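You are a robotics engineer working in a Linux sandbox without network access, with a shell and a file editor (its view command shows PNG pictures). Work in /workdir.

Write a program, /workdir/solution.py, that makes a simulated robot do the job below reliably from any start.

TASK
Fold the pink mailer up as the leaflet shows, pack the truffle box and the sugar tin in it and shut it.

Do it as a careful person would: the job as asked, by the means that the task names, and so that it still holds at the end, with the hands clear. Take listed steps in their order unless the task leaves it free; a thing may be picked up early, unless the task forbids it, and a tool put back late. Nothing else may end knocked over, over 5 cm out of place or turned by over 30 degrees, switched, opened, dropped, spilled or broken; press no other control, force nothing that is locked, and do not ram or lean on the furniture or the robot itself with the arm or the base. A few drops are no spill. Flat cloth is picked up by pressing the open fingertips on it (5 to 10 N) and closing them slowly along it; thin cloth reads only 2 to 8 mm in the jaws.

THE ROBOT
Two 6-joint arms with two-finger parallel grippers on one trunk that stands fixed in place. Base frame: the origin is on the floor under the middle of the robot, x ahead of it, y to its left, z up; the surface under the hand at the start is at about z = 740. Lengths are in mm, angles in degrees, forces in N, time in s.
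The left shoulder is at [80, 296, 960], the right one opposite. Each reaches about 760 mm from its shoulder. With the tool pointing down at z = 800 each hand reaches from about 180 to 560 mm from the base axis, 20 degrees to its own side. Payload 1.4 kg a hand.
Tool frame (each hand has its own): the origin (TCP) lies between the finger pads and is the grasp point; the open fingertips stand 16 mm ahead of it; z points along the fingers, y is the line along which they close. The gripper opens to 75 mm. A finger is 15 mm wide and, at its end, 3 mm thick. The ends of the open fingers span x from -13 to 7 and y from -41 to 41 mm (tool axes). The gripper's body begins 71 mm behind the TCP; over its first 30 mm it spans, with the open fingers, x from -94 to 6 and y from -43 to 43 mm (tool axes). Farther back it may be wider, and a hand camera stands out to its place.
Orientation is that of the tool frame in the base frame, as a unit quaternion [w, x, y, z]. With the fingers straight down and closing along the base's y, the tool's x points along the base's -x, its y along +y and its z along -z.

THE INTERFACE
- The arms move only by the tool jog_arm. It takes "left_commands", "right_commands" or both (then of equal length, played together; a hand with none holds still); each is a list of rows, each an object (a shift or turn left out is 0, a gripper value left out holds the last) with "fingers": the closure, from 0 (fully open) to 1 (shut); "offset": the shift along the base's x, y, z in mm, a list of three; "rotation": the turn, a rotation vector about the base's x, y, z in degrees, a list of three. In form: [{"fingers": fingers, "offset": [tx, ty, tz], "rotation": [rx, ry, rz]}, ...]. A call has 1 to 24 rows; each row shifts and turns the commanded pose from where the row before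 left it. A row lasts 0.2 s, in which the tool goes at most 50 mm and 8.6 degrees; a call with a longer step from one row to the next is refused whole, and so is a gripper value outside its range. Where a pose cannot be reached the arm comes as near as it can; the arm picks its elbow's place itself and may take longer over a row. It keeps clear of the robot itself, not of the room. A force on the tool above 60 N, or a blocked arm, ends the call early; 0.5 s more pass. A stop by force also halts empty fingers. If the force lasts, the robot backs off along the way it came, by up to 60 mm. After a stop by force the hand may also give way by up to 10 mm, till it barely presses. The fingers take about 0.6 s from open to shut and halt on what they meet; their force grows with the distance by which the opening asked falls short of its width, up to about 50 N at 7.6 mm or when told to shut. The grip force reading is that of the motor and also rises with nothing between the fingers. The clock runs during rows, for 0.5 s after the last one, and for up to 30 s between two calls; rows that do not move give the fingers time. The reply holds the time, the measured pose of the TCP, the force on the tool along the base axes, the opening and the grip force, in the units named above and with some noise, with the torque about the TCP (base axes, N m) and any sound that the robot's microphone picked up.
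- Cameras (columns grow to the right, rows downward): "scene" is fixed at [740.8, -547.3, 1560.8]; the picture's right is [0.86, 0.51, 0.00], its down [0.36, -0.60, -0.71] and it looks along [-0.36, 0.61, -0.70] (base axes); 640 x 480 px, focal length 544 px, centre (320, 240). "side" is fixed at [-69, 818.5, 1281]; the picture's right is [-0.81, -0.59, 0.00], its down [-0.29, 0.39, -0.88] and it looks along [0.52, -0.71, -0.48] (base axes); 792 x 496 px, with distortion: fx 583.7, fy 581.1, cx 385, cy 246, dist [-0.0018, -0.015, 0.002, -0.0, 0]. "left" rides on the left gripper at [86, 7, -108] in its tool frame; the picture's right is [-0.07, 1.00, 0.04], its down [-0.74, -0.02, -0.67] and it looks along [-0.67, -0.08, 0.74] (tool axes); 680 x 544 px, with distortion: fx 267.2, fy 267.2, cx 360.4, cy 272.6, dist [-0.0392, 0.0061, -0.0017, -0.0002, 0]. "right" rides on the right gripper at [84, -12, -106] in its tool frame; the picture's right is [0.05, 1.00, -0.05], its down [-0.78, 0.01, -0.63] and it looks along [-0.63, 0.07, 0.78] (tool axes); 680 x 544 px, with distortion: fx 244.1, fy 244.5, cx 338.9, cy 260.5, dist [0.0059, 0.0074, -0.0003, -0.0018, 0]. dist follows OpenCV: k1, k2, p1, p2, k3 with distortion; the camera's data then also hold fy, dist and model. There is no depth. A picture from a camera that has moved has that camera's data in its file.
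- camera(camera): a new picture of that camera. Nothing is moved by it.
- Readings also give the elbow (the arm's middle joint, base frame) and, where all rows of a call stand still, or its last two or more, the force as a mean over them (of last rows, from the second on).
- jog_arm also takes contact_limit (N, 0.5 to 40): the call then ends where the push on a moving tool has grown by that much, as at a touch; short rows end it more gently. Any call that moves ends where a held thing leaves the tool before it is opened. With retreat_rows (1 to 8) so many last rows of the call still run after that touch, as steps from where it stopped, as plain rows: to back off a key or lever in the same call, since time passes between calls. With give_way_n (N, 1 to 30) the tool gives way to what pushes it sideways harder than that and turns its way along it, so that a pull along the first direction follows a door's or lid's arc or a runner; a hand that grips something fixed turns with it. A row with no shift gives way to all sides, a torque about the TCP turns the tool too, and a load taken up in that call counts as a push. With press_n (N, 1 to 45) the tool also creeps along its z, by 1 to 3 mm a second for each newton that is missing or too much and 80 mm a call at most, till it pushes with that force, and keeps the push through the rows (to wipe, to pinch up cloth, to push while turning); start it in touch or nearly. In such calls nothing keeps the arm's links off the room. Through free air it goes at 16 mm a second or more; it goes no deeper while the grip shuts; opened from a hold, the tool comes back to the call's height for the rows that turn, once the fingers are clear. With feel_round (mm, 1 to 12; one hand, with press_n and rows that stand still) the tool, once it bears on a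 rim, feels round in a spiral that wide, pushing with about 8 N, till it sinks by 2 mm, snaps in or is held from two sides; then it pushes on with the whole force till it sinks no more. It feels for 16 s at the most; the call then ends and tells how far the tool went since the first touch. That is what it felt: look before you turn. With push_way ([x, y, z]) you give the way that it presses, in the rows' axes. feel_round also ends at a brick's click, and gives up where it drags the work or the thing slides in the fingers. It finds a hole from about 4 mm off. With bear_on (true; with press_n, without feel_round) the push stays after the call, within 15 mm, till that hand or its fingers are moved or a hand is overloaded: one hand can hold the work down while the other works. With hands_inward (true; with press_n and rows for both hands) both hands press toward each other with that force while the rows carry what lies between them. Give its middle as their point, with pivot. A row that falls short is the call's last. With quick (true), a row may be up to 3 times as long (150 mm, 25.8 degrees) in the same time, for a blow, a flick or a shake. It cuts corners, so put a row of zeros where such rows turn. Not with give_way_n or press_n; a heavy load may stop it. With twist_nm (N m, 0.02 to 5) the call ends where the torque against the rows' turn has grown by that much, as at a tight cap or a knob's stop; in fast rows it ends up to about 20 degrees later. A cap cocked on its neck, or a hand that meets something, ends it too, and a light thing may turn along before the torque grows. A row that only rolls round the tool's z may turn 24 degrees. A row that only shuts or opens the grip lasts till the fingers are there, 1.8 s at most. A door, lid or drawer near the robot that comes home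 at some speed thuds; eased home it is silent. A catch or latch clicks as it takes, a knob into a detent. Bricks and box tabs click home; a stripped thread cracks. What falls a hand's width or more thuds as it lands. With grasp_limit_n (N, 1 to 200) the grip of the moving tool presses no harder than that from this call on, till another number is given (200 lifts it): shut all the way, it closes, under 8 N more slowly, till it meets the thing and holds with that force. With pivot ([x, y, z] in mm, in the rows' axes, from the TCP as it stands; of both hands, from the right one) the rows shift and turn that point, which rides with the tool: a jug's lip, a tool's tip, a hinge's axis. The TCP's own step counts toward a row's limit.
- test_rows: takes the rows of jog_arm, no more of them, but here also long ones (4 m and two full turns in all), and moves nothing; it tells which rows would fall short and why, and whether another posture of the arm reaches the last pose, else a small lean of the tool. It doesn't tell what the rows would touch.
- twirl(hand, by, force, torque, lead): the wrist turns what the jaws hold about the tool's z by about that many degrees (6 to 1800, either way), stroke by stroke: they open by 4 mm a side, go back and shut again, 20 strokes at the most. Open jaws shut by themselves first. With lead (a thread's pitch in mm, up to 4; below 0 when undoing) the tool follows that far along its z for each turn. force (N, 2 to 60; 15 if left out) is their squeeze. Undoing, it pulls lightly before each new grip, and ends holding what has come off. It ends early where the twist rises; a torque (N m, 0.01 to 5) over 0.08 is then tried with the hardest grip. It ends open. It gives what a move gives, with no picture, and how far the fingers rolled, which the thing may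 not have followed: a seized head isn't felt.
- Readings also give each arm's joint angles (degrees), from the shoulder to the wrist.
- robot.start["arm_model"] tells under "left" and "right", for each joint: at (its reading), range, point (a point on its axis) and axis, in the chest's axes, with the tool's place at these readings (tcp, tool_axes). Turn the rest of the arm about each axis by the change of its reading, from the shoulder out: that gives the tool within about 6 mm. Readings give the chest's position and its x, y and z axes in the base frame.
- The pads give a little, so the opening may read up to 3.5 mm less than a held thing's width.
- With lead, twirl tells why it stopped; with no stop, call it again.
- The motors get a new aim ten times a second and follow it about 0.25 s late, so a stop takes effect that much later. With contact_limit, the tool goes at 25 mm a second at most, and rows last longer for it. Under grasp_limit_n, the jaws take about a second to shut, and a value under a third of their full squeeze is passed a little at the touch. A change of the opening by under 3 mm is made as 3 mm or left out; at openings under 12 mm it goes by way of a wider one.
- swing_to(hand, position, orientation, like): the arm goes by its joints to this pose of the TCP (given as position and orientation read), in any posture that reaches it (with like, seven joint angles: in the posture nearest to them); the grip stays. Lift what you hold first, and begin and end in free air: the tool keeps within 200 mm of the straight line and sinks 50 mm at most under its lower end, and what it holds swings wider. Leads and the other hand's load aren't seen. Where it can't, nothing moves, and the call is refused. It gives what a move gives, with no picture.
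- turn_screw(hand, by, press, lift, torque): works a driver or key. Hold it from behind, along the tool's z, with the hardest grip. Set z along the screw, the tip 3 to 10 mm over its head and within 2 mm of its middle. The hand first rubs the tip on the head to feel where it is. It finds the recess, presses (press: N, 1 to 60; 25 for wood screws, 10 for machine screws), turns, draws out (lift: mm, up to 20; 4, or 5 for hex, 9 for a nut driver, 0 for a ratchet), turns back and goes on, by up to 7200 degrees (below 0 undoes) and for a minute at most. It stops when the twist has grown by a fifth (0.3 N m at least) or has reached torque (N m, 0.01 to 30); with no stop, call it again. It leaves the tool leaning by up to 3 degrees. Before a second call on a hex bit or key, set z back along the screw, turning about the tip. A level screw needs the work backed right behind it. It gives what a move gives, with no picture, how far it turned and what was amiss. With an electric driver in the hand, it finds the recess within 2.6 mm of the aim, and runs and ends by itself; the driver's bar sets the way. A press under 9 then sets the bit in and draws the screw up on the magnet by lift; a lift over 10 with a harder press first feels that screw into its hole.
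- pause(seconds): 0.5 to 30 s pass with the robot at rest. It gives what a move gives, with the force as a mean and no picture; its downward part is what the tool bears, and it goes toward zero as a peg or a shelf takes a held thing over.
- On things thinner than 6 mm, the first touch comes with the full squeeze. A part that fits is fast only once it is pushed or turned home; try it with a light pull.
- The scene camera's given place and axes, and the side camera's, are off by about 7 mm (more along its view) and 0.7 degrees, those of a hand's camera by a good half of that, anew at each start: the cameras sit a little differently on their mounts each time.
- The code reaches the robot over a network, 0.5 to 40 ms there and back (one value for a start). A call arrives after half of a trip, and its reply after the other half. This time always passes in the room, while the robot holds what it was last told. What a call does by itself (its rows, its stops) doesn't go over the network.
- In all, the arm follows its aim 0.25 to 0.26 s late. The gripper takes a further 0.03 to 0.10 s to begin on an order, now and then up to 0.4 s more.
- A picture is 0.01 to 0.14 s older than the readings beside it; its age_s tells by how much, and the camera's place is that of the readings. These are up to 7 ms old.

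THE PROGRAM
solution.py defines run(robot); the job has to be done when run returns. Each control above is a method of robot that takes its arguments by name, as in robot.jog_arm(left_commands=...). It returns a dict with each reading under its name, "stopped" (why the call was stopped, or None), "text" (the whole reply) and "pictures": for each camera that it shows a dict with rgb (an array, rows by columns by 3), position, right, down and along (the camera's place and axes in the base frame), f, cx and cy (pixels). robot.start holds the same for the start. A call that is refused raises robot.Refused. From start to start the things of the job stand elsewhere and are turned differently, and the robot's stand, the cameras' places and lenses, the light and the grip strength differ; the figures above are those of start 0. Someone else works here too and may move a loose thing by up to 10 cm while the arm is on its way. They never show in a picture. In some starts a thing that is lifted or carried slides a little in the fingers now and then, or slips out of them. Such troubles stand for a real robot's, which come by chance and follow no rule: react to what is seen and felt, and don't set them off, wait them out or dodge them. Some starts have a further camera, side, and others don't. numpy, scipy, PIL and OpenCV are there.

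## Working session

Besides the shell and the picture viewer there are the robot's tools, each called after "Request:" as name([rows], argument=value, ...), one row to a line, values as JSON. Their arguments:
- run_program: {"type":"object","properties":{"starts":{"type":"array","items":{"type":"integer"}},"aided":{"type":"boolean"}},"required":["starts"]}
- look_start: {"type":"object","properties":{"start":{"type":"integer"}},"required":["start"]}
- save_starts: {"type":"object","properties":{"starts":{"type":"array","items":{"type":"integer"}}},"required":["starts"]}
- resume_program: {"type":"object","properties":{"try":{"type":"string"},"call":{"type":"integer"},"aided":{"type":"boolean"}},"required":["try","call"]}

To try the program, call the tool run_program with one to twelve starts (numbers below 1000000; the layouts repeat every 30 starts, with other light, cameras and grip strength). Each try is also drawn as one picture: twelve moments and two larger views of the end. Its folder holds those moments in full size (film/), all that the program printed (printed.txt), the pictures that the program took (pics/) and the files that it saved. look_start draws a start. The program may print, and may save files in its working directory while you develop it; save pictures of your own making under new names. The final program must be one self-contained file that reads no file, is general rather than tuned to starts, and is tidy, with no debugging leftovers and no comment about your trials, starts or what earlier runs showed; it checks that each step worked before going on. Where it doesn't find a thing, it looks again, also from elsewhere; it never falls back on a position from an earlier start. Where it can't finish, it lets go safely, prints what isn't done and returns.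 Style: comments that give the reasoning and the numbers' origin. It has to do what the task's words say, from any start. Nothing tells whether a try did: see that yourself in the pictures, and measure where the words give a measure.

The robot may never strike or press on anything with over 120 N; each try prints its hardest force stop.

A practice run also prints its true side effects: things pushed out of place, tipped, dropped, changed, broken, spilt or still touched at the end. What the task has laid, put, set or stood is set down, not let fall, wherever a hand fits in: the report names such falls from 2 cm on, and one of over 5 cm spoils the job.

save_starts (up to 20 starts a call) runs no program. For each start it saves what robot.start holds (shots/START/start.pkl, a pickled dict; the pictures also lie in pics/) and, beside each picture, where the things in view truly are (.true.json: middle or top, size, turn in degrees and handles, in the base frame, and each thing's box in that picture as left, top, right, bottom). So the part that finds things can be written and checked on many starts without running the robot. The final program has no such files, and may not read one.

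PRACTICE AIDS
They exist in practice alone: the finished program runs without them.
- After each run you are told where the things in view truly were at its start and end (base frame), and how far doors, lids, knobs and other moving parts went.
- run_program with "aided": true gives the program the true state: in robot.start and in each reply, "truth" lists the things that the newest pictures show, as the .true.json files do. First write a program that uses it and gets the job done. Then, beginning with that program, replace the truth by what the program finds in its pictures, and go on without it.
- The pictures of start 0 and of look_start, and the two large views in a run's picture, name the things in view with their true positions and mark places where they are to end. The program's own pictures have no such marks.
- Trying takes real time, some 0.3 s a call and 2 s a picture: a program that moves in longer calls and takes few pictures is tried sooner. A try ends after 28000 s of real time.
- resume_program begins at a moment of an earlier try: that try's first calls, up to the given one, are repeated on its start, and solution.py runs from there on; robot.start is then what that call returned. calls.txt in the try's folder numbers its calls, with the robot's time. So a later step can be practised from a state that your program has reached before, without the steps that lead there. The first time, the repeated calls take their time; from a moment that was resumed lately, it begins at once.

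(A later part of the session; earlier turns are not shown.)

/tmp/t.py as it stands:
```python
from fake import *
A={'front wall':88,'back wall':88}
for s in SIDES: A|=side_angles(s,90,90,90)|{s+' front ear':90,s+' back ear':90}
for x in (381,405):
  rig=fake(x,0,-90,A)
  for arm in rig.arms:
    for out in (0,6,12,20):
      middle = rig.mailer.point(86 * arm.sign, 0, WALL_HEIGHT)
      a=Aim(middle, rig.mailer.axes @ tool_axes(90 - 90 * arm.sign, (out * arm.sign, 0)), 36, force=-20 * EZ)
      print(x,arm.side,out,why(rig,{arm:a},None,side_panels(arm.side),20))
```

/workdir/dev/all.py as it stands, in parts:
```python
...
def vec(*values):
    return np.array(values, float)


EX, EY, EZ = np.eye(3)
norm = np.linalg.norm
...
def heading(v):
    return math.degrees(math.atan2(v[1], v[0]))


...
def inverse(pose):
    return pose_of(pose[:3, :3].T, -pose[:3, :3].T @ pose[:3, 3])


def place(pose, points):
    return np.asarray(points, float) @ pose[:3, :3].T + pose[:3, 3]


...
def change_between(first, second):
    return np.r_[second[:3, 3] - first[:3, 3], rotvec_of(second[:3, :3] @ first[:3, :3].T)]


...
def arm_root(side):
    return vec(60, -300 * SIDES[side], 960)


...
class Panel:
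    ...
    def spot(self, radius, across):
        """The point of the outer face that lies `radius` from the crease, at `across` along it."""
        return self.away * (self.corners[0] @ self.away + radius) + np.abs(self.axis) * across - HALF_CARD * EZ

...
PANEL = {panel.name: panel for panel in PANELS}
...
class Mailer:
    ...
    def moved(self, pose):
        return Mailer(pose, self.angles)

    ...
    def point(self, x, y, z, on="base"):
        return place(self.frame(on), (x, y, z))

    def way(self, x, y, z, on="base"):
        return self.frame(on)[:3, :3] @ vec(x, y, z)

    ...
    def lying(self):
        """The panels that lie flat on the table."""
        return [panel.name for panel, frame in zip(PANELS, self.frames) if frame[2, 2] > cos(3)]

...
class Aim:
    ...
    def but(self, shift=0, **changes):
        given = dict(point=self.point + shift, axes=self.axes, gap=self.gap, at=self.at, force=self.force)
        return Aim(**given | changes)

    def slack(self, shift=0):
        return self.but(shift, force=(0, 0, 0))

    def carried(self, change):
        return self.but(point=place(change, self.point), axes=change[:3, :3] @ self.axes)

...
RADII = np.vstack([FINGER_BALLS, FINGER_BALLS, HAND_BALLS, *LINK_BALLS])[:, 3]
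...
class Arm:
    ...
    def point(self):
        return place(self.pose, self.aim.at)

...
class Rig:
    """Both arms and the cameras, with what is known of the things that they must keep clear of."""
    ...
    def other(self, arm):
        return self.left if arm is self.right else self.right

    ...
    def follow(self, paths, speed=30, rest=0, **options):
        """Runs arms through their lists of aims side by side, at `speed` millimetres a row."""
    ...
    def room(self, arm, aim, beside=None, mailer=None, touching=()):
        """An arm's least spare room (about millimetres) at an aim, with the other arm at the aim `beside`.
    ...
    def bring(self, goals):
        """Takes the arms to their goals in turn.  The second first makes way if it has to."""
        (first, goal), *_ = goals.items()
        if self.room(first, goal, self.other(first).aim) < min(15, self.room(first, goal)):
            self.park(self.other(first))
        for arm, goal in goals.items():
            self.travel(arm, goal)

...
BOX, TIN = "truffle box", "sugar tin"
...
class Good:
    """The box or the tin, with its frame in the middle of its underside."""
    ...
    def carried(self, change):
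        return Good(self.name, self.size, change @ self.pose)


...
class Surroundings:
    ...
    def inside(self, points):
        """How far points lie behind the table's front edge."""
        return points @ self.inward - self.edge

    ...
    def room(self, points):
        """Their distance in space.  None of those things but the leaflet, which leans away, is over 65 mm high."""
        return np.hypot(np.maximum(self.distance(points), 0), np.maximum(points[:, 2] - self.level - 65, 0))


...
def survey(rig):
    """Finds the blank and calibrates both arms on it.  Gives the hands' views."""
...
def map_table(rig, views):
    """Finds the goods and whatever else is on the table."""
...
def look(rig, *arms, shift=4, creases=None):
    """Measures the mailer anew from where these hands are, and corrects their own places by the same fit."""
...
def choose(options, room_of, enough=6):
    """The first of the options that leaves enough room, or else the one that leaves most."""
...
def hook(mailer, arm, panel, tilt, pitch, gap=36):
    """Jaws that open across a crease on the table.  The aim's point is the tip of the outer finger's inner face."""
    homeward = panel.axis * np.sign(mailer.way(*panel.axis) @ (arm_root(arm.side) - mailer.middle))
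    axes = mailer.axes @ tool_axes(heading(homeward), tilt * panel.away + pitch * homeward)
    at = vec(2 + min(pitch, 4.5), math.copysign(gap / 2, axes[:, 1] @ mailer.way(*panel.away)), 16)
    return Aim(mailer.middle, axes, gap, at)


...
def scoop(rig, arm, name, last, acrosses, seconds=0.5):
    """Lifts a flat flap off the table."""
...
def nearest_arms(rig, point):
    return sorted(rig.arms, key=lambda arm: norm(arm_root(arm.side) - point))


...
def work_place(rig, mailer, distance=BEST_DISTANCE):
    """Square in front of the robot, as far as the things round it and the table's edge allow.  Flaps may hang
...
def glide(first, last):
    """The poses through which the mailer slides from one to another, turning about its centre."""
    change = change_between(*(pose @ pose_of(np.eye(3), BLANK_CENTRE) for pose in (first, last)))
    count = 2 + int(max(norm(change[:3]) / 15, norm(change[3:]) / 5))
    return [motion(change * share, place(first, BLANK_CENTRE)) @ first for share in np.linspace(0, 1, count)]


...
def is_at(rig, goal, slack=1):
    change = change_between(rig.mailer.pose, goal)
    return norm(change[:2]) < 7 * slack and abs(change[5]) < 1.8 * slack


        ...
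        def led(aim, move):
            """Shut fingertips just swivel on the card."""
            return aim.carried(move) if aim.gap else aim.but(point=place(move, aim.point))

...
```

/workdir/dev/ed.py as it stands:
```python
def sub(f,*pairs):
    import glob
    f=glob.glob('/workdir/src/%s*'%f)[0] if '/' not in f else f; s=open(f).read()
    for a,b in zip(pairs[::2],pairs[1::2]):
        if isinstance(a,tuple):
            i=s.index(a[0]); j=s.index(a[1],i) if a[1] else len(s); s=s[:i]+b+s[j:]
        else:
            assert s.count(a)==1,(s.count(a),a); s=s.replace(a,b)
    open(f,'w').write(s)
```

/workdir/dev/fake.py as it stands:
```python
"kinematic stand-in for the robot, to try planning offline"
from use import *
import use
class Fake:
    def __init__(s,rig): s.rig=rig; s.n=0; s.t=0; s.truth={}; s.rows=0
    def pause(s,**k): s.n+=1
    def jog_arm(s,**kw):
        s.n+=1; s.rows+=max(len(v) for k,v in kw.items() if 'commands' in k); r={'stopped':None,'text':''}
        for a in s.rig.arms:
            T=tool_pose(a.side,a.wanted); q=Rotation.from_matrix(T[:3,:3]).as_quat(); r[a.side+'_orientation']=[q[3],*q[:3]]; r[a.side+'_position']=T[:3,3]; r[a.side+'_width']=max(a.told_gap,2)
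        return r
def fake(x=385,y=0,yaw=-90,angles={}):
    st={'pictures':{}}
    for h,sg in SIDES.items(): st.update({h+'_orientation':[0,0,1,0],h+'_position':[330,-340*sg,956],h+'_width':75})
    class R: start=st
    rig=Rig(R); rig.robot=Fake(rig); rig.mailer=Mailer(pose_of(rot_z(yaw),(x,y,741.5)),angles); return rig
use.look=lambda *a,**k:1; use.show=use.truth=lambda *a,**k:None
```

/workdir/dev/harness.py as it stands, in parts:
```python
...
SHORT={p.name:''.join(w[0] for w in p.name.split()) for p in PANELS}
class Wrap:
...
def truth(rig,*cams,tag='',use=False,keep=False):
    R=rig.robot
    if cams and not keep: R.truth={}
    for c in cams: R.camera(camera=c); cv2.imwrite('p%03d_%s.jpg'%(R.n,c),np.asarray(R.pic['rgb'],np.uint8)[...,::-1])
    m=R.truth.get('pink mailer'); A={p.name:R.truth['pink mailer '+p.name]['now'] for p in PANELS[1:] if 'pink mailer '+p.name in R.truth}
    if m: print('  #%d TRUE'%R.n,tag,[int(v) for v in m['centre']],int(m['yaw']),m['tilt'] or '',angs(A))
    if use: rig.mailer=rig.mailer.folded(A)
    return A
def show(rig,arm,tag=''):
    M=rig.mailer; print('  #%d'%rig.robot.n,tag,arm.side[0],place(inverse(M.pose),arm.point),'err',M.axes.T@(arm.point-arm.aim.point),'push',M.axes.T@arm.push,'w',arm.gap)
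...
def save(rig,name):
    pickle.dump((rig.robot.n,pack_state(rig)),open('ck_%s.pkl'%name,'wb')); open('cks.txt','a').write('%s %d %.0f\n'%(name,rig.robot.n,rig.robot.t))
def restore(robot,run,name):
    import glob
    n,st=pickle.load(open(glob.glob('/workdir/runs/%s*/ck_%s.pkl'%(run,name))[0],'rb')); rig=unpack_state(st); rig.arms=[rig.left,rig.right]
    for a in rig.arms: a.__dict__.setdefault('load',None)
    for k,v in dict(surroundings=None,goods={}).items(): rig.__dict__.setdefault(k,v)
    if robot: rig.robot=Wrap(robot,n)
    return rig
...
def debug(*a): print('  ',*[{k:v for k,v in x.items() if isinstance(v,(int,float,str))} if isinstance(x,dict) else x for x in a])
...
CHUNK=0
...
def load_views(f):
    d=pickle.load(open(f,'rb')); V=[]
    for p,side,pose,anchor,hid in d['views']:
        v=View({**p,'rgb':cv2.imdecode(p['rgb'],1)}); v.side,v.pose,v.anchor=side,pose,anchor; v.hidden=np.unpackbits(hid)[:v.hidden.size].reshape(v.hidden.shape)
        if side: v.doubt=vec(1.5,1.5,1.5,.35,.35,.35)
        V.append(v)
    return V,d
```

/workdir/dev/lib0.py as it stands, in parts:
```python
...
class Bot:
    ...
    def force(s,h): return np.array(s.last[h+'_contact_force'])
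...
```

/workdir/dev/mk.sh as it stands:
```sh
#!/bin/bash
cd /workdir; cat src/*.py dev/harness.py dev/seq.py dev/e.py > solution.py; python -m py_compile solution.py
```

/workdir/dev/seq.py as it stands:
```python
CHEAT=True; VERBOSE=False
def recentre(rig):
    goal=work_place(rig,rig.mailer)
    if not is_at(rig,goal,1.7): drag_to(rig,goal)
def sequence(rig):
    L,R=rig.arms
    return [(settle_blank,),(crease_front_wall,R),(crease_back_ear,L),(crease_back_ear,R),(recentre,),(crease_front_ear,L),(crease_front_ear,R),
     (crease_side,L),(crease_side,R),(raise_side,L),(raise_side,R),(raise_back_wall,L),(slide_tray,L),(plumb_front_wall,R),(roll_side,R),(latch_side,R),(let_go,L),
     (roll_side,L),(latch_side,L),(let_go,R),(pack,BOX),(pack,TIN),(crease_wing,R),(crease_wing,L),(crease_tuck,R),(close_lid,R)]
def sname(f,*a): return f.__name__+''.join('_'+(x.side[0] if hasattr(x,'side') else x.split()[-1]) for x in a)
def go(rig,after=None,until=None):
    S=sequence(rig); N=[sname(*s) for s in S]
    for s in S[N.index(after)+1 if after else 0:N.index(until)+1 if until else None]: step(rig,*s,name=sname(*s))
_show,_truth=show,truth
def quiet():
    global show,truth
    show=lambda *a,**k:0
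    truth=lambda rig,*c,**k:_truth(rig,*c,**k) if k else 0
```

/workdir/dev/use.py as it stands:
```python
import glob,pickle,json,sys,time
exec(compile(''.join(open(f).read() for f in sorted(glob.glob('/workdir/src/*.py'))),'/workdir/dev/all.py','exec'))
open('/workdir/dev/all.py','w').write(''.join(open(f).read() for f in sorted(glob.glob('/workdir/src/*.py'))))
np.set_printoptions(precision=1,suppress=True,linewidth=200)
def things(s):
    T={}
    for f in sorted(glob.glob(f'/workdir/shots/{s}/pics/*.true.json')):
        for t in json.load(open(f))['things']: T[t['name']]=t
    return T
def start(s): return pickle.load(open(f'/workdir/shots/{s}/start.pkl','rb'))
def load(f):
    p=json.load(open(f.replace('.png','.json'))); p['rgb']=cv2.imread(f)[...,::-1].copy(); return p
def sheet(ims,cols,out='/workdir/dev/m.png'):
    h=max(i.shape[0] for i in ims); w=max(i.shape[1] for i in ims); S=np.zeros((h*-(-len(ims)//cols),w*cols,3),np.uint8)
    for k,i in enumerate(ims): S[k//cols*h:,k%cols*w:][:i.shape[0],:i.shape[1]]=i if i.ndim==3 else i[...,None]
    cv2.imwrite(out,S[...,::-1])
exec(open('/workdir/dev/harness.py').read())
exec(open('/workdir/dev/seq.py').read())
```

View /workdir/dev/m.png

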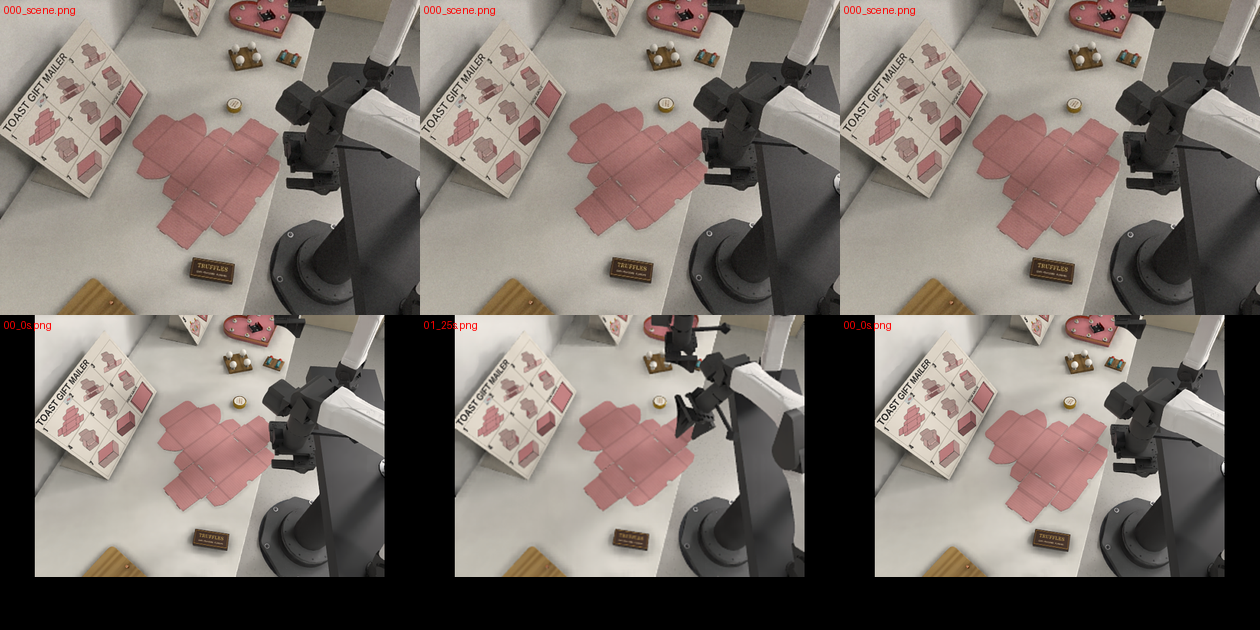

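```bash
cd /workdir/dev
cat > p.py <<'EOF'
from ed import sub
sub('j2', ('def drag_to','        def reach'),'''def led(aim, move):
    """An aim that goes along with the mailer.  Shut fingertips just swivel on the card."""
    return aim.carried(move) if aim.gap else aim.but(point=place(move, aim.point))


def slide(rig, holds, moves):
    """Leads the holds through the mailer's moves.  The table's friction differs, so the push felt at the end
    of one part is that of the next."""
    paths = {arm: [led(hold, move) for move in moves] for arm, hold in holds.items()}
    ways = {arm: [way / max(norm(way), 2) for way in np.gradient([aim.point for aim in path], axis=0)] for arm, path in paths.items()}
    pushes = dict.fromkeys(holds, 2)
    for part in [*np.array_split(range(len(moves)), 2), [-1], [-1], [-1]]:
        rig.follow({arm: [paths[arm][k].but(force=pushes[arm] * ways[arm][k] - 5 * EZ) for k in part] for arm in holds}, speed=15)
        pushes = {arm: np.clip(arm.push @ ways[arm][part[-1]], 2, 6) for arm in holds}
        for arm in holds: show(rig, arm)
        if all((paths[arm][-1].point - arm.point) @ ways[arm][-1] < 3 for arm in holds):
            break


def drag_to(rig, goal, slack=1, holds=flat_holds):
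    """Slides the mailer under the fingertips of both hands, which grip the card better than the table does."""
    for _ in range(8):
        if is_at(rig, goal, slack):
            return
        mailer = rig.mailer
        moves = [pose @ inverse(mailer.pose) for pose in glide(mailer.pose, goal)][:14]

''',("        paths = {}\n","        rig.mailer = mailer.moved(moves[-1]"),'''        rig.follow({arm: [hold.slack(), hold.but(force=-5 * EZ)] for arm, (_, hold) in chosen.items()}, speed=15)
        slide(rig, {arm: hold for arm, (_, hold) in chosen.items()}, moves)
        rig.follow({arm: [hold.slack(arm.point - hold.point), above.but(arm.point - hold.point)]
                    for arm, (above, hold) in chosen.items()})
''',("        move = goal @","        arm.way_out, rig"),'''        hold, moves = arm.aim, [pose @ inverse(rig.mailer.pose) for pose in glide(rig.mailer.pose, goal)]
        slide(rig, {arm: hold}, moves)
        move = moves[-1]
        rig.move(arm, led(hold, move))
''',"[aim.carried(move) for aim in arm.way_out]","[led(aim, move) for aim in arm.way_out]")
EOF
python p.py
cat > e.py <<'EOF'
QUIET=('lfe','rfe')
def main(robot):
    global CHUNK
    rig=Rig(Wrap(robot)); V=survey(rig); map_table(rig,V); save(rig,'cal'); L,R=rig.arms
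    go(rig,until='settle_blank'); CHUNK=2
    print(rig.surroundings.inside(rig.mailer.point(26,-125,0)))
    scoop(rig,R,'front wall',45,[26,50]); show(rig,L); truth(rig)
EOF
./mk.sh
```

```text
(no output)
```

Request:
run_program(starts=[19,4], aided=true)

```text
start 19: the program ran to its end; ended at 184 s after 112 calls; force stops 0; side effects: none; picture: runs/090_start19/film.png
truly, at the start (base frame, mm): pink mailer middle [485.0, -52.0, 741.0], turned -122.0 degrees; truffle box middle [491.0, 223.0, 751.0], turned 176.0 degrees; pink mailer inside top [488.0, -54.0, 742.0], turned -122.0 degrees; sugar tin middle [465.0, -319.0, 749.0], turned 62.0 degrees; battery middle [258.0, -553.0, 755.0], turned -112.0 degrees; battery middle [297.0, -569.0, 755.0], turned -112.0 degrees; battery rest middle [277.0, -561.0, 747.0], turned -112.0 degrees; white globe middle [397.0, -532.0, 765.0], turned 18.0 degrees; pink mailer front wall middle [407.0, -4.0, 741.0], turned to 0.0 degrees (shut 90.0, open 0.0); white globe middle [416.0, -590.0, 765.0], turned 18.0 degrees; pink mailer right front ear middle [346.0, -103.0, 741.0], turned to -0.0 degrees (shut 90.0, open 0.0); white globe middle [455.0, -512.0, 765.0], turned 18.0 degrees; pink mailer left front ear middle [469.0, 95.0, 741.0], turned to -0.0 degrees (shut 90.0, open 0.0); globe holder middle [436.0, -551.0, 745.0], turned -72.0 degrees; white globe middle [474.0, -570.0, 765.0], turned 18.0 degrees; pink mailer right outer wall middle [418.0, -160.0, 741.0], turned to -0.0 degrees (shut 90.0, open 0.0)
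truly, at the end (base frame, mm): pink mailer middle [431.0, 8.0, 741.0], turned -87.0 degrees; truffle box middle [552.0, 293.0, 751.0], turned -154.0 degrees; pink mailer inside top [435.0, 8.0, 743.0], turned -87.0 degrees; sugar tin middle [465.0, -319.0, 749.0], turned 62.0 degrees; pink mailer front wall middle [339.0, 4.0, 741.0], turned to 0.1 degrees (shut 90.0, open 0.0); pink mailer back wall middle [524.0, 12.0, 741.0], turned to -0.0 degrees (shut 90.0, open 0.0); pink mailer left outer wall middle [426.0, 135.0, 741.0], turned to 0.0 degrees (shut 90.0, open 0.0); pink mailer left back ear middle [517.0, 128.0, 741.0], turned to 0.1 degrees (shut 90.0, open 0.0); pink mailer left wall top middle [424.0, 172.0, 741.0], turned to 0.1 degrees (shut 90.0, open 0.0); pink mailer right front ear middle [345.0, -112.0, 741.0], turned to 0.1 degrees (shut 90.0, open 0.0); pink mailer left front ear middle [335.0, 120.0, 741.0], turned to 0.0 degrees (shut 90.0, open 0.0); pink mailer left inner wall middle [422.0, 208.0, 741.0], turned to -0.0 degrees (shut 90.0, open 0.0); pink mailer lid middle [615.0, 16.0, 741.0], turned to 0.0 degrees (shut 90.0, open 0.0); pink mailer left lid wing middle [610.0, 123.0, 741.0], turned to 0.0 degrees (shut 90.0, open 0.0); pink mailer right outer wall middle [437.0, -119.0, 741.0], turned to 0.0 degrees (shut 90.0, open 0.0); pink mailer right back ear middle [528.0, -104.0, 741.0], turned to 0.0 degrees (shut 90.0, open 0.0)
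truly, parts that move: pink mailer front wall turns from 90 (shut) to 0 (open) degrees: 0 at the start, 0 to 10 on the way, 0.1 at the end; pink mailer right front ear turns from 90 (shut) to 0 (open) degrees: -0 at the start, -0 to 0.1 on the way, 0.1 at the end; pink mailer left front ear turns from 90 (shut) to 0 (open) degrees: -0 at the start, -0 to -0 on the way, 0 at the end; pink mailer right outer wall turns from 90 (shut) to 0 (open) degrees: -0 at the start, -0 to -0 on the way, 0 at the end; pink mailer right inner wall turns from 90 (shut) to 0 (open) degrees: 0 at the start, 0 to 0 on the way, -0 at the end; pink mailer right wall top turns from 90 (shut) to 0 (open) degrees: 0 at the start, 0 to 0.1 on the way, 0 at the end; pink mailer right back ear turns from 90 (shut) to 0 (open) degrees: 0 at the start, 0 to 0 on the way, 0 at the end; pink mailer left outer wall turns from 90 (shut) to 0 (open) degrees: -0 at the start, -0 to -0 on the way, 0 at the end
Calibrated on 18 pictures to 1.5 mm.
== settle_blank    route [(array([422.,   0.]), -90)]
   truffle box [490.9 210.6 749.4] [488.7 211.2 749.6] [104.1  45.6  21.8]
  #62  l [-235.  -142.5   10.6] err [-0.  -0.7 -0.4] push [-0.1  0.1  0. ] w 68.9
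   width 46.2
   load [-0.5  0.4  7.9] [-2.1 -0.8 11.4] 0.006801377137200884
  #72  l [-127.1 -100.1    3. ] err [-0.9  2.8  1.5] push [ 0.2 -2.1 -5.5] w 0.0
  #72  r [106.5  22.2   2.8] err [-3.6 -1.2  1.3] push [-1.8 -0.2 -5.7] w 0.0
  #73  l [-110.6 -182.8    2.4] err [0.8 0.3 0.9] push [ 0.3 -1.8 -5.9] w 0.0
  #73  r [67.1 11.3  2.7] err [-4.3 -1.5  1.2] push [-1.6 -0.2 -5.3] w 0.0
   drag [-130.  -35.] [130.  30.] 8 [ 7.9 -0.8 -3.5]
  #80  l [-129.2  -37.     1.9] err [ 0.8 -2.   0.4] push [ 0.2 -1.7 -5.5] w 0.0
  #80  r [116.7 -86.3   2.7] err [-0.3  0.7  1.2] push [ 1.7 -0.1 -6.2] w 0.0
  #81  l [-125.6  -51.8    2.4] err [ 2.3 -1.   0.9] push [-0.  -1.6 -5.9] w 0.0
  #81  r [121.5 -87.1   3.1] err [-0.2  0.6  1.6] push [ 1.6 -0.2 -6.2] w 0.0
   drag [-130.  -35.] [117. -87.] 2 [ 0.4 -1.7 -0.8]
  #85 TRUE  [427, 8, 741] -90  
-31.55437399774462
   room 6
   ('4', '6 arms f(-82,-58) link-6') [-45.  33.] [ 6.1 -1.9 -7.7]
  #92  r [  31.7 -125.4   -1.9] err [5.7 0.1 0.8] push [-0.9 13.  -3.3] w 37.0
  #93  r [  33.2 -125.     0.9] err [ 7.2  0.3 -2.2] push [-0.9 13.1  2.3] w 37.0
  #94 TRUE  [430, 8, 741] -88  fw=2
  #95  r [  33.7 -123.8    9.6] err [7.7 0.8 0.8] push [-1.6 13.9  0.6] w 37.2
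  #96 TRUE  [430, 8, 741] -88  fw=10
  #97  r [ 11.2 -31.4  52.7] err [-14.8  90.5  32.6] push [-0.7  3.1 -0.8] w 36.1
  #98 TRUE  [432, 8, 741] -87  
  #99  r [ 11.3 -23.5  59.3] err [-14.7  93.7  28.6] push [ 0.2 -0.   0.3] w 36.1
  #100 TRUE  [431, 8, 741] -87  
  #101  r [ 16.  -30.6  59.3] err [-10.   80.2  19. ] push [ 0.2 -0.2  0. ] w 36.1
  #102 TRUE  [431, 8, 741] -87  
  #103  r [ 18.6 -31.1  62.9] err [-7.4 75.9 18.1] push [-0.4  0.4 -1.5] w 36.1
  #104 TRUE  [431, 8, 741] -87  
  #104  r [ 18.6 -31.1  62.9] err [-7.4 75.9 18.1] push [-0.4  0.4 -1.5] w 36.1
  #105 TRUE  [431, 8, 741] -87  
  #106  r [ 18.4 -31.2  62.6] err [-7.6 75.8 17.8] push [-0.4  0.3 -1.4] w 36.1
  #107 TRUE  [431, 8, 741] -87  
  #112  l [-44.5  31.8  24. ] err [-0.3  1.  -2.5] push [-0.3 -0.1 -0.3] w 70.0
  #112 TRUE  [431, 8, 741] -87

start 4: the program ran to its end; ended at 187 s after 130 calls; force stops 0; side effects: none; picture: runs/090_start4/film.png
truly, at the start (base frame, mm): pink mailer middle [333.0, 15.0, 734.0], turned -102.0 degrees; truffle box middle [288.0, 256.0, 743.0], turned -140.0 degrees; pink mailer inside top [337.0, 14.0, 735.0], turned -102.0 degrees; sugar tin middle [386.0, -351.0, 742.0], turned -141.0 degrees; pink mailer left outer wall middle [360.0, 140.0, 734.0], turned to -0.0 degrees (shut 90.0, open 0.0); pink mailer left wall top middle [367.0, 176.0, 734.0], turned to -0.0 degrees (shut 90.0, open 0.0); pink mailer left inner wall middle [375.0, 211.0, 734.0], turned to -0.0 degrees (shut 90.0, open 0.0); pink mailer left back ear middle [446.0, 110.0, 734.0], turned to 0.0 degrees (shut 90.0, open 0.0); pink mailer left front ear middle [268.0, 148.0, 734.0], turned to -0.0 degrees (shut 90.0, open 0.0); pink mailer right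 outer wall middle [306.0, -109.0, 734.0], turned to -0.0 degrees (shut 90.0, open 0.0); pink mailer right wall top middle [299.0, -145.0, 734.0], turned to 0.0 degrees (shut 90.0, open 0.0); pink mailer right inner wall middle [291.0, -180.0, 734.0], turned to 0.0 degrees (shut 90.0, open 0.0); pink mailer right back ear middle [398.0, -117.0, 734.0], turned to 0.0 degrees (shut 90.0, open 0.0); pink mailer back wall middle [424.0, -4.0, 734.0], turned to -0.0 degrees (shut 90.0, open 0.0); pink mailer right front ear middle [220.0, -79.0, 734.0], turned to -0.0 degrees (shut 90.0, open 0.0); pink mailer front wall middle [243.0, 35.0, 734.0], turned to 0.0 degrees (shut 90.0, open 0.0)
truly, at the end (base frame, mm): pink mailer middle [350.0, 5.0, 734.0], turned -90.0 degrees; truffle box middle [413.0, 325.0, 743.0], turned -170.0 degrees; pink mailer inside top [354.0, 5.0, 735.0], turned -90.0 degrees; sugar tin middle [386.0, -351.0, 742.0], turned -141.0 degrees; pink mailer front wall middle [259.0, 5.0, 745.0], turned to 19.5 degrees (shut 90.0, open 0.0); pink mailer back wall middle [442.0, 5.0, 734.0], turned to -0.0 degrees (shut 90.0, open 0.0); pink mailer left outer wall middle [350.0, 132.0, 734.0], turned to 0.0 degrees (shut 90.0, open 0.0); pink mailer left back ear middle [441.0, 121.0, 734.0], turned to 0.0 degrees (shut 90.0, open 0.0); pink mailer right front ear middle [260.0, -111.0, 744.0], turned to 0.0 degrees (shut 90.0, open 0.0); pink mailer left wall top middle [350.0, 169.0, 734.0], turned to 0.1 degrees (shut 90.0, open 0.0); pink mailer left front ear middle [260.0, 121.0, 744.0], turned to 0.0 degrees (shut 90.0, open 0.0); pink mailer left inner wall middle [350.0, 205.0, 734.0], turned to -0.0 degrees (shut 90.0, open 0.0); pink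 mailer lid middle [533.0, 5.0, 734.0], turned to 0.0 degrees (shut 90.0, open 0.0); pink mailer left lid wing middle [534.0, 112.0, 734.0], turned to 0.0 degrees (shut 90.0, open 0.0); pink mailer right outer wall middle [350.0, -122.0, 734.0], turned to -0.0 degrees (shut 90.0, open 0.0); pink mailer right back ear middle [441.0, -111.0, 734.0], turned to 0.0 degrees (shut 90.0, open 0.0)
truly, parts that move: pink mailer left outer wall turns from 90 (shut) to 0 (open) degrees: -0 at the start, -0 to -0 on the way, 0 at the end; pink mailer left wall top turns from 90 (shut) to 0 (open) degrees: -0 at the start, -0 to 0.1 on the way, 0.1 at the end; pink mailer left inner wall turns from 90 (shut) to 0 (open) degrees: -0 at the start, -0 to -0 on the way, -0 at the end; pink mailer left back ear turns from 90 (shut) to 0 (open) degrees: 0 at the start, 0 to 0 on the way, 0 at the end; pink mailer left front ear turns from 90 (shut) to 0 (open) degrees: -0 at the start, -0 to -0 on the way, 0 at the end; pink mailer right outer wall turns from 90 (shut) to 0 (open) degrees: -0 at the start, -0 to -0 on the way, -0 at the end; pink mailer right wall top turns from 90 (shut) to 0 (open) degrees: 0 at the start, 0 to 0.1 on the way, 0.1 at the end; pink mailer right inner wall turns from 90 (shut) to 0 (open) degrees: 0 at the start, 0 to 0 on the way, 0 at the end
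[-129.8  -35.5    0.9] err [ 0.2 -0.5 -0.6] push [ 0.8 -1.8 -4.3] w 0.0
  #87  r [119.5 -35.4   2.2] err [ 2.5 -0.4  0.7] push [-0.   2.  -5.6] w 0.0
  #88  l [-129.5  -35.5    1.1] err [-1.2  2.3 -0.4] push [ 1.4 -2.1 -4.6] w 0.0
  #88  r [120.1 -35.5   2.1] err [ 1.8 -9.7  0.6] push [ 0.1  3.3 -7. ] w 0.0
  #89  l [-129.4  -35.9    1. ] err [-1.   1.9 -0.5] push [ 1.5 -2.6 -4.2] w 0.0
  #89  r [121.4 -33.9   1.8] err [ 3.  -8.1  0.3] push [ 0.2  4.3 -6.6] w 0.0
  #90  l [-129.   -36.6    1. ] err [-0.6  1.2 -0.5] push [ 1.7 -2.9 -4.1] w 0.0
  #90  r [121.1 -10.7   3.8] err [ 2.7 15.1  2.3] push [-0.   1.8 -3.7] w 0.0
   drag [-130.  -35.] [117. -35.] 2 [-2.9  0.2 -2. ]
  #97  l [-129.9  -36.3    0.8] err [ 0.1 -1.3 -0.7] push [ 1.2 -1.4 -4.7] w 0.0
  #97  r [118.3 -35.5   2.3] err [ 1.3 -0.5  0.8] push [ 0.   2.2 -6.1] w 0.0
  #98  l [-129.5  -36.5    0.9] err [-0.9  0.1 -0.6] push [ 1.4 -1.4 -5.2] w 0.0
  #98  r [118.9 -35.6   1.8] err [ 0.7 -7.6  0.3] push [ 0.4  3.5 -6.8] w 0.0
  #99  l [-129.5  -36.6    0.8] err [-0.9  0.  -0.7] push [ 1.4 -1.4 -5.1] w 0.0
  #99  r [120.3 -22.    2.1] err [2.1 6.1 0.6] push [ 0.2  2.5 -4.5] w 0.0
   drag [-130.  -35.] [117. -35.] 2 [-1.8  0.4 -1.7]
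  #103 TRUE  [349, 5, 734] -90  
19.41608199095799
   room -0
   ('5', '-0 arms f(-82,-58) link-3') [-45.  33.] [ 5.9 -2.5 -7.7]
  #110  r [  33.8 -126.5    0.1] err [ 7.8 -1.   1.7] push [-1.  13.3 -4.2] w 37.4
  #111  r [  34.1 -126.7    4.4] err [ 8.1 -0.3  0.2] push [-1.1 13.5  0.8] w 37.0
  #112 TRUE  [349, 5, 734] -90  fw=3
  #113  r [  34.8 -125.9   10.2] err [ 8.8 -0.1  0.3] push [-1.1 13.7  1.7] w 37.0
  #114 TRUE  [349, 5, 734] -90  fw=9
  #115  r [  35.  -123.6   19.2] err [ 9.  -0.6 -2. ] push [-1.  13.8  0.5] w 37.0
  #116 TRUE  [350, 5, 734] -90  fw=16
  #117  r [  34.8 -119.7   28.7] err [ 8.8 -1.3 -3.1] push [-0.4 13.2 -0.2] w 37.0
  #118 TRUE  [350, 5, 734] -90  fw=25
  #119  r [  33.3 -114.1   38.3] err [ 7.3 -2.2 -3.1] push [-0.4 12.  -2.1] w 37.0
  #120 TRUE  [350, 5, 734] -90  fw=34
  #121  r [  33.4 -110.1   43.3] err [ 7.4 -2.  -2.6] push [-0.4 11.3 -3.1] w 37.0
  #122 TRUE  [350, 5, 734] -90  fw=40
  #122  r [  33.4 -110.1   43.3] err [ 7.4 -2.  -2.6] push [-0.4 11.3 -3.1] w 37.0
  #123 TRUE  [350, 5, 734] -90  fw=40
  #124  r [  33.5 -106.2   47.3] err [7.5 1.9 1.5] push [-0.9 11.7 -4.6] w 37.0
  #125 TRUE  [350, 5, 734] -90  fw=45
  #130  l [-44.5  32.6  25.9] err [ 0.2 -0.1 -0.6] push [-0.2 -0.1 -0.1] w 70.3
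  #130 TRUE  [350, 5, 734] -90  fw=20
```

```bash
cd /workdir/dev
cat > p.py <<'EOF'
from ed import sub
sub('j2', ('def led(','def settle_blank'),'''def slide(rig, holds, moves):
    """Leads the holds through the mailer's moves.  The table's friction differs, so the push felt at the end
    of one part is that of the next."""
    paths = {arm: [hold.carried(move) for move in moves] for arm, hold in holds.items()}
    ways = {arm: [way / max(norm(way), 2) for way in np.gradient([aim.point for aim in path], axis=0)] for arm, path in paths.items()}
    pushes = dict.fromkeys(holds, 1)
    for part in [*np.array_split(range(len(moves)), 1 + (len(moves) > 4)), [-1], [-1]]:
        rig.follow({arm: [path[k].but(force=path[k].force + pushes[arm] * ways[arm][k]) for k in part]
                    for arm, path in paths.items()}, speed=15)
        pushes = {arm: np.clip((arm.push - path[part[-1]].force) @ ways[arm][part[-1]], 0.5, 6) for arm, path in paths.items()}
        for arm in holds: show(rig, arm)
        if all((path[-1].point - arm.point) @ ways[arm][-1] < 3 for arm, path in paths.items()):
            break
    rig.mailer = rig.mailer.moved(moves[-1] @ rig.mailer.pose)


def opposite_ends(mailer):
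    """Pairs of flaps that lie flat and end opposite each other, with the place along them, either way round."""
    pairs = [(f"left {part}", f"right {part}", across)
             for part, across in (("back ear", 87), ("front ear", -87), ("inner wall", 0), ("lid wing", 195))]
    for *names, across in pairs + [("front wall", "tuck flap", across) for across in (-40, 40)]:
        if set(names) <= set(mailer.lying()):
            yield from ((names, across), (names[::-1], across))


def end_holds(rig, moves, names, across):
    """A hook behind each of two flaps, and through how many of the moves both hands can follow."""
    mailer, holds, half_way = rig.mailer, {}, moves[len(moves) // 2]

    def reach(arm, hold):
        for count, move in enumerate(moves):
            beside = [other.carried(move) for other in holds.values()]
            if rig.surroundings.inside(place(move, hold.point)) < 16 or rig.room(
                    arm, hold.carried(move), *beside, mailer=mailer.moved(move @ mailer.pose)) < 4:
                return count
        return len(moves)

    for arm, panel in zip(rig.arms, map(PANEL.get, names)):
        hooks = [hook(mailer.moved(half_way @ mailer.pose), arm, panel, 6, pitch).carried(inverse(half_way)).but(
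            point=mailer.point(*panel.spot(panel.length, across)), force=-3.5 * mailer.way(*panel.away) - 2 * EZ)
            for pitch in (12, 24, 36)]
        hold = max(hooks, key=partial(reach, arm))
        moves, holds[arm] = moves[:reach(arm, hold)], hold
    return holds, len(moves)


def drag_to(rig, goal, slack=1):
    """Slides the flat card between both hands.  Fingertips on its top would not do: they grip it hardly better
    than the table does."""
    for _ in range(8):
        if is_at(rig, goal, slack):
            return
        poses = glide(rig.mailer.pose, goal)[:16]
        moves = [pose @ inverse(poses[0]) for pose in poses]
        holds, count = choose((end_holds(rig, moves, *ends) for ends in opposite_ends(rig.mailer)),
                              lambda option: [10 * option[1] - 20], enough=10 * len(moves) - 20)

        def behind(hold, up):
            return hold.slack(vec(*-2 * hold.force[:2], up))

        rig.bring({arm: behind(hold, 40) for arm, hold in holds.items()})
        look(rig, *rig.arms)
        holds = {arm: hold.carried(rig.mailer.pose @ inverse(poses[0])) for arm, hold in holds.items()}
        moves = [pose @ inverse(rig.mailer.pose) for pose in glide(rig.mailer.pose, poses[count - 1])]
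        rig.follow({arm: [behind(hold, 6), behind(hold, -2), hold] for arm, hold in holds.items()}, speed=10, rest=1)
        slide(rig, holds, moves)
        rig.follow({arm: [behind(hold.carried(moves[-1]), up) for up in (3, 50)] for arm, hold in holds.items()})
        look(rig, *rig.arms, shift=8)
        debug("drag", *(place(inverse(poses[0]), hold.point)[:2] for hold in holds.values()), len(moves), change_between(poses[count - 1], rig.mailer.pose)[[0, 1, 5]])


def slide_tray(rig, arm):
    """With the lid off the table, the tray can go to the best place, led by the hand that holds its ear."""
    goal, hold = work_place(rig, rig.mailer), arm.aim
    if not is_at(rig, goal):
        moves = [pose @ inverse(rig.mailer.pose) for pose in glide(rig.mailer.pose, goal)]
        slide(rig, {arm: hold}, moves)
        rig.move(arm, hold.carried(moves[-1]))
        arm.way_out = [aim.carried(moves[-1]) for aim in arm.way_out]


''')
sub('e_',"return self.but(point=place(change, self.point), axes=change[:3, :3] @ self.axes)",
"turn = change[:3, :3]\n        return self.but(point=place(change, self.point), axes=turn @ self.axes, force=turn @ self.force)",
'''        if beside:
''','''        spare += [(cdist(centres, good.corners).min(1) - RADII).min() for name, good in self.goods.items() if name not in touching]
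        if beside:
''',"the panels named.","the panels and goods named.",
"self.mailer, self.surroundings, self.goods = None, None, {}","self.mailer, self.surroundings = None, None\n        self.goods, self.packed = {}, {}  # those on the table, and those in the mailer")
sub('j1',"lambda way: (rig.room(way[0], way[1].but(up * EZ)) for up in (0, 50)))","lambda way: (rig.room(way[0], way[1].but(up * EZ), touching=[name]) for up in (0, 50)))",
"arm.load = Good(name, size, inverse(arm.pose) @ seen.pose)","arm.load = Good(name, size, inverse(arm.pose) @ rig.goods.pop(name).pose)",
'''def release(rig, arm, *aims):
    rig.goods[arm.load.name], arm.load''','''def release(rig, arm, among, *aims):
    among[arm.load.name], arm.load''',"release(rig, arm, free,","release(rig, arm, rig.goods, free,","release(rig, arm, aims[4]","release(rig, arm, rig.packed, aims[4]","rig.goods[BOX].size","rig.packed[BOX].size",
'''    arm = nearest_arms(rig, good.middle)[0]
    homeward = heading(arm_root(arm.side) - good.middle)
    ways''','''    arm = nearest_arms(rig, rig.goods.pop(good.name).middle)[0]
    homeward = heading(arm_root(arm.side) - good.middle)
    ways''',"rig.goods.values() if other.name != name)","rig.goods.values())")
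EOF
python p.py; python t.py 2>&1 | grep -v "width\|truffle\|sugar\|im=\|Warn"
```

```text
start 4
   route [(array([342.,   0.]), -90)]
   drag [-146.   87.] [146.  87.] 4 [ 0. -0.  0.]
  3 s
start 5
   route [(array([410.,   0.]), -90)]
   room -20
the hands find no room [<FrameSummary file /workdir/dev/all.py, line 1885 in drag_to>, <FrameSummary file /workdir/dev/all.py, line 1124 in choose>]
  5 s
start 13
   route [(array([426.,   0.]), -90)]
   room 3
   drag [-233.    0.] [233.   0.] 16 [ 0. -0.  0.]
  4 s
start 19
   route [(array([422.,   0.]), -90)]
   drag [-233.   -0.] [233.   0.] 8 [-0. -0. -0.]
  4 s
start 22
   route [(array([362.,   0.]), -90)]
   drag [-146.   87.] [146.  87.] 8 [0. 0. 0.]
  4 s
start 27
   route [(array([368. ,  13.1]), -81), (array([367.5,  20.1]), -90), (array([386.,   0.]), -90)]
   drag [-146.   87.] [146.  87.] 7 [ 0.  0. -0.]
   drag [-146.   87.] [146.  87.] 3 [ 0. -0.  0.]
   drag [-146.   87.] [146.  87.] 3 [-0.  0. -0.]
  3 s
```

```bash
cd /workdir/dev; cat > t2.py <<'EOF'
from fake import *
G=use.__dict__
s=5
V,d=load_views(f'../runs/086_start{s}/survey.pkl'); rig=restore(None,f'086_start{s}','cal'); rig.robot=Fake(rig); M=rig.mailer
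rig.fixed_views=lambda:[v for v in V if not v.side]; rig.view=lambda a:[v for v in V if v.side==a.side][-1]
map_table(rig,[v for v in V if v.side][:-2]); rig.goods={}
goal=work_place(rig,M); P=glide(M.pose,goal); print(len(P))
for names,across in opposite_ends(M):
    for arm,panel in zip(rig.arms,map(PANEL.get,names)):
        out=''
        for p in P:
            m=M.moved(p); pt=m.point(*panel.spot(panel.length,across))
            r=[rig.room(arm,hook(m,arm,panel,6,pitch).but(point=pt,force=-3.5*m.way(*panel.away)-2*EZ),None,m) for pitch in (12,24,36)]
            out+='e' if rig.surroundings.inside(pt)<16 else '#' if max(r)>4 else '.'
        print(SHORT[panel.name].ljust(4),arm.side[0],out,end='   ')
    print()
EOF
python t2.py
```

```text
32
lbe  l #########eee####################   rbe  r ..................##############   
rbe  l ###########.....................   lbe  r #########eee##################..   
lfe  l ......########eeeeeeeeeeeeeeeee#   rfe  r ...............#################   
rfe  l .............................###   lfe  r ##############eeeeeeeeeeeeeeeee#   
liw  l ...###eeeeeeeeeeeeeeeeeeee######   riw  r ...................#############   
riw  l ####............................   liw  r ######eeeeeeeeeeeeeeeeeeee###...   
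llw  l eeeeeeeeeeeee###################   rlw  r ..........................######   
rlw  l #############...................   llw  r eeeeeeeeeeeee##########.........   
fw   l ...............#######eeeeeeeeee   tf   r eeeeeeee###.....................   
tf   l eeeeeeee#################.......   fw   r ######################eeeeeeeeee   
fw   l ..................#########eeeee   tf   r eeee#####.......................   
tf   l eeee##################..........   fw   r .##########################eeeee   
```

```bash
cd /workdir/dev; cat > p.py <<'EOF'
from ed import sub
sub('j2', '''            if rig.surroundings.inside(place(move, hold.point)) < 16 or rig.room(
                    arm, hold.carried(move), *beside, mailer=mailer.moved(move @ mailer.pose)) < 4:''',
'''            if rig.room(arm, hold.carried(move), *beside, mailer=mailer.moved(move @ mailer.pose)) < 4:''',
"arm, panel, 6, pitch)","arm, panel, 5, pitch)",
('''        holds, count = choose(''','''        def behind'''),'''
        def merit(option):
            """Over the table's edge a fingertip may catch on it."""
            points = vec(*(place(move, hold.point) for hold in option[0].values() for move in moves[:option[1] + 1]))
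            return [10 * option[1] - 20 - 3 * (rig.surroundings.inside(points).min() < 16)]

''','''        rig.bring({arm: behind''','''        holds, count = choose((end_holds(rig, moves, *ends) for ends in opposite_ends(rig.mailer)), merit, 10 * len(moves) - 20)
        rig.bring({arm: behind''')
EOF
python p.py; python t.py 2>&1 | grep -A7 "start 5"
cat > e.py <<'EOF'
QUIET=('lfe','rfe')
def main(robot):
    rig=Rig(Wrap(robot)); V=survey(rig); map_table(rig,V); save(rig,'cal'); L,R=rig.arms
    go(rig,until='settle_blank')
EOF
./mk.sh
```

```text
start 5
   route [(array([410.,   0.]), -90)]
   truffle box [445.2 255.6 743.5] [445.2 255.6 743.5] [97.8 42.8 20.5]
   width 49
   room 97
   drag [141. 195.] [-141.  195.] 12 [-0. -0. -0.]
   room 117
   drag [-40. 301.] [ -40.  -125.5] 14 [0. 0. 0.]
```

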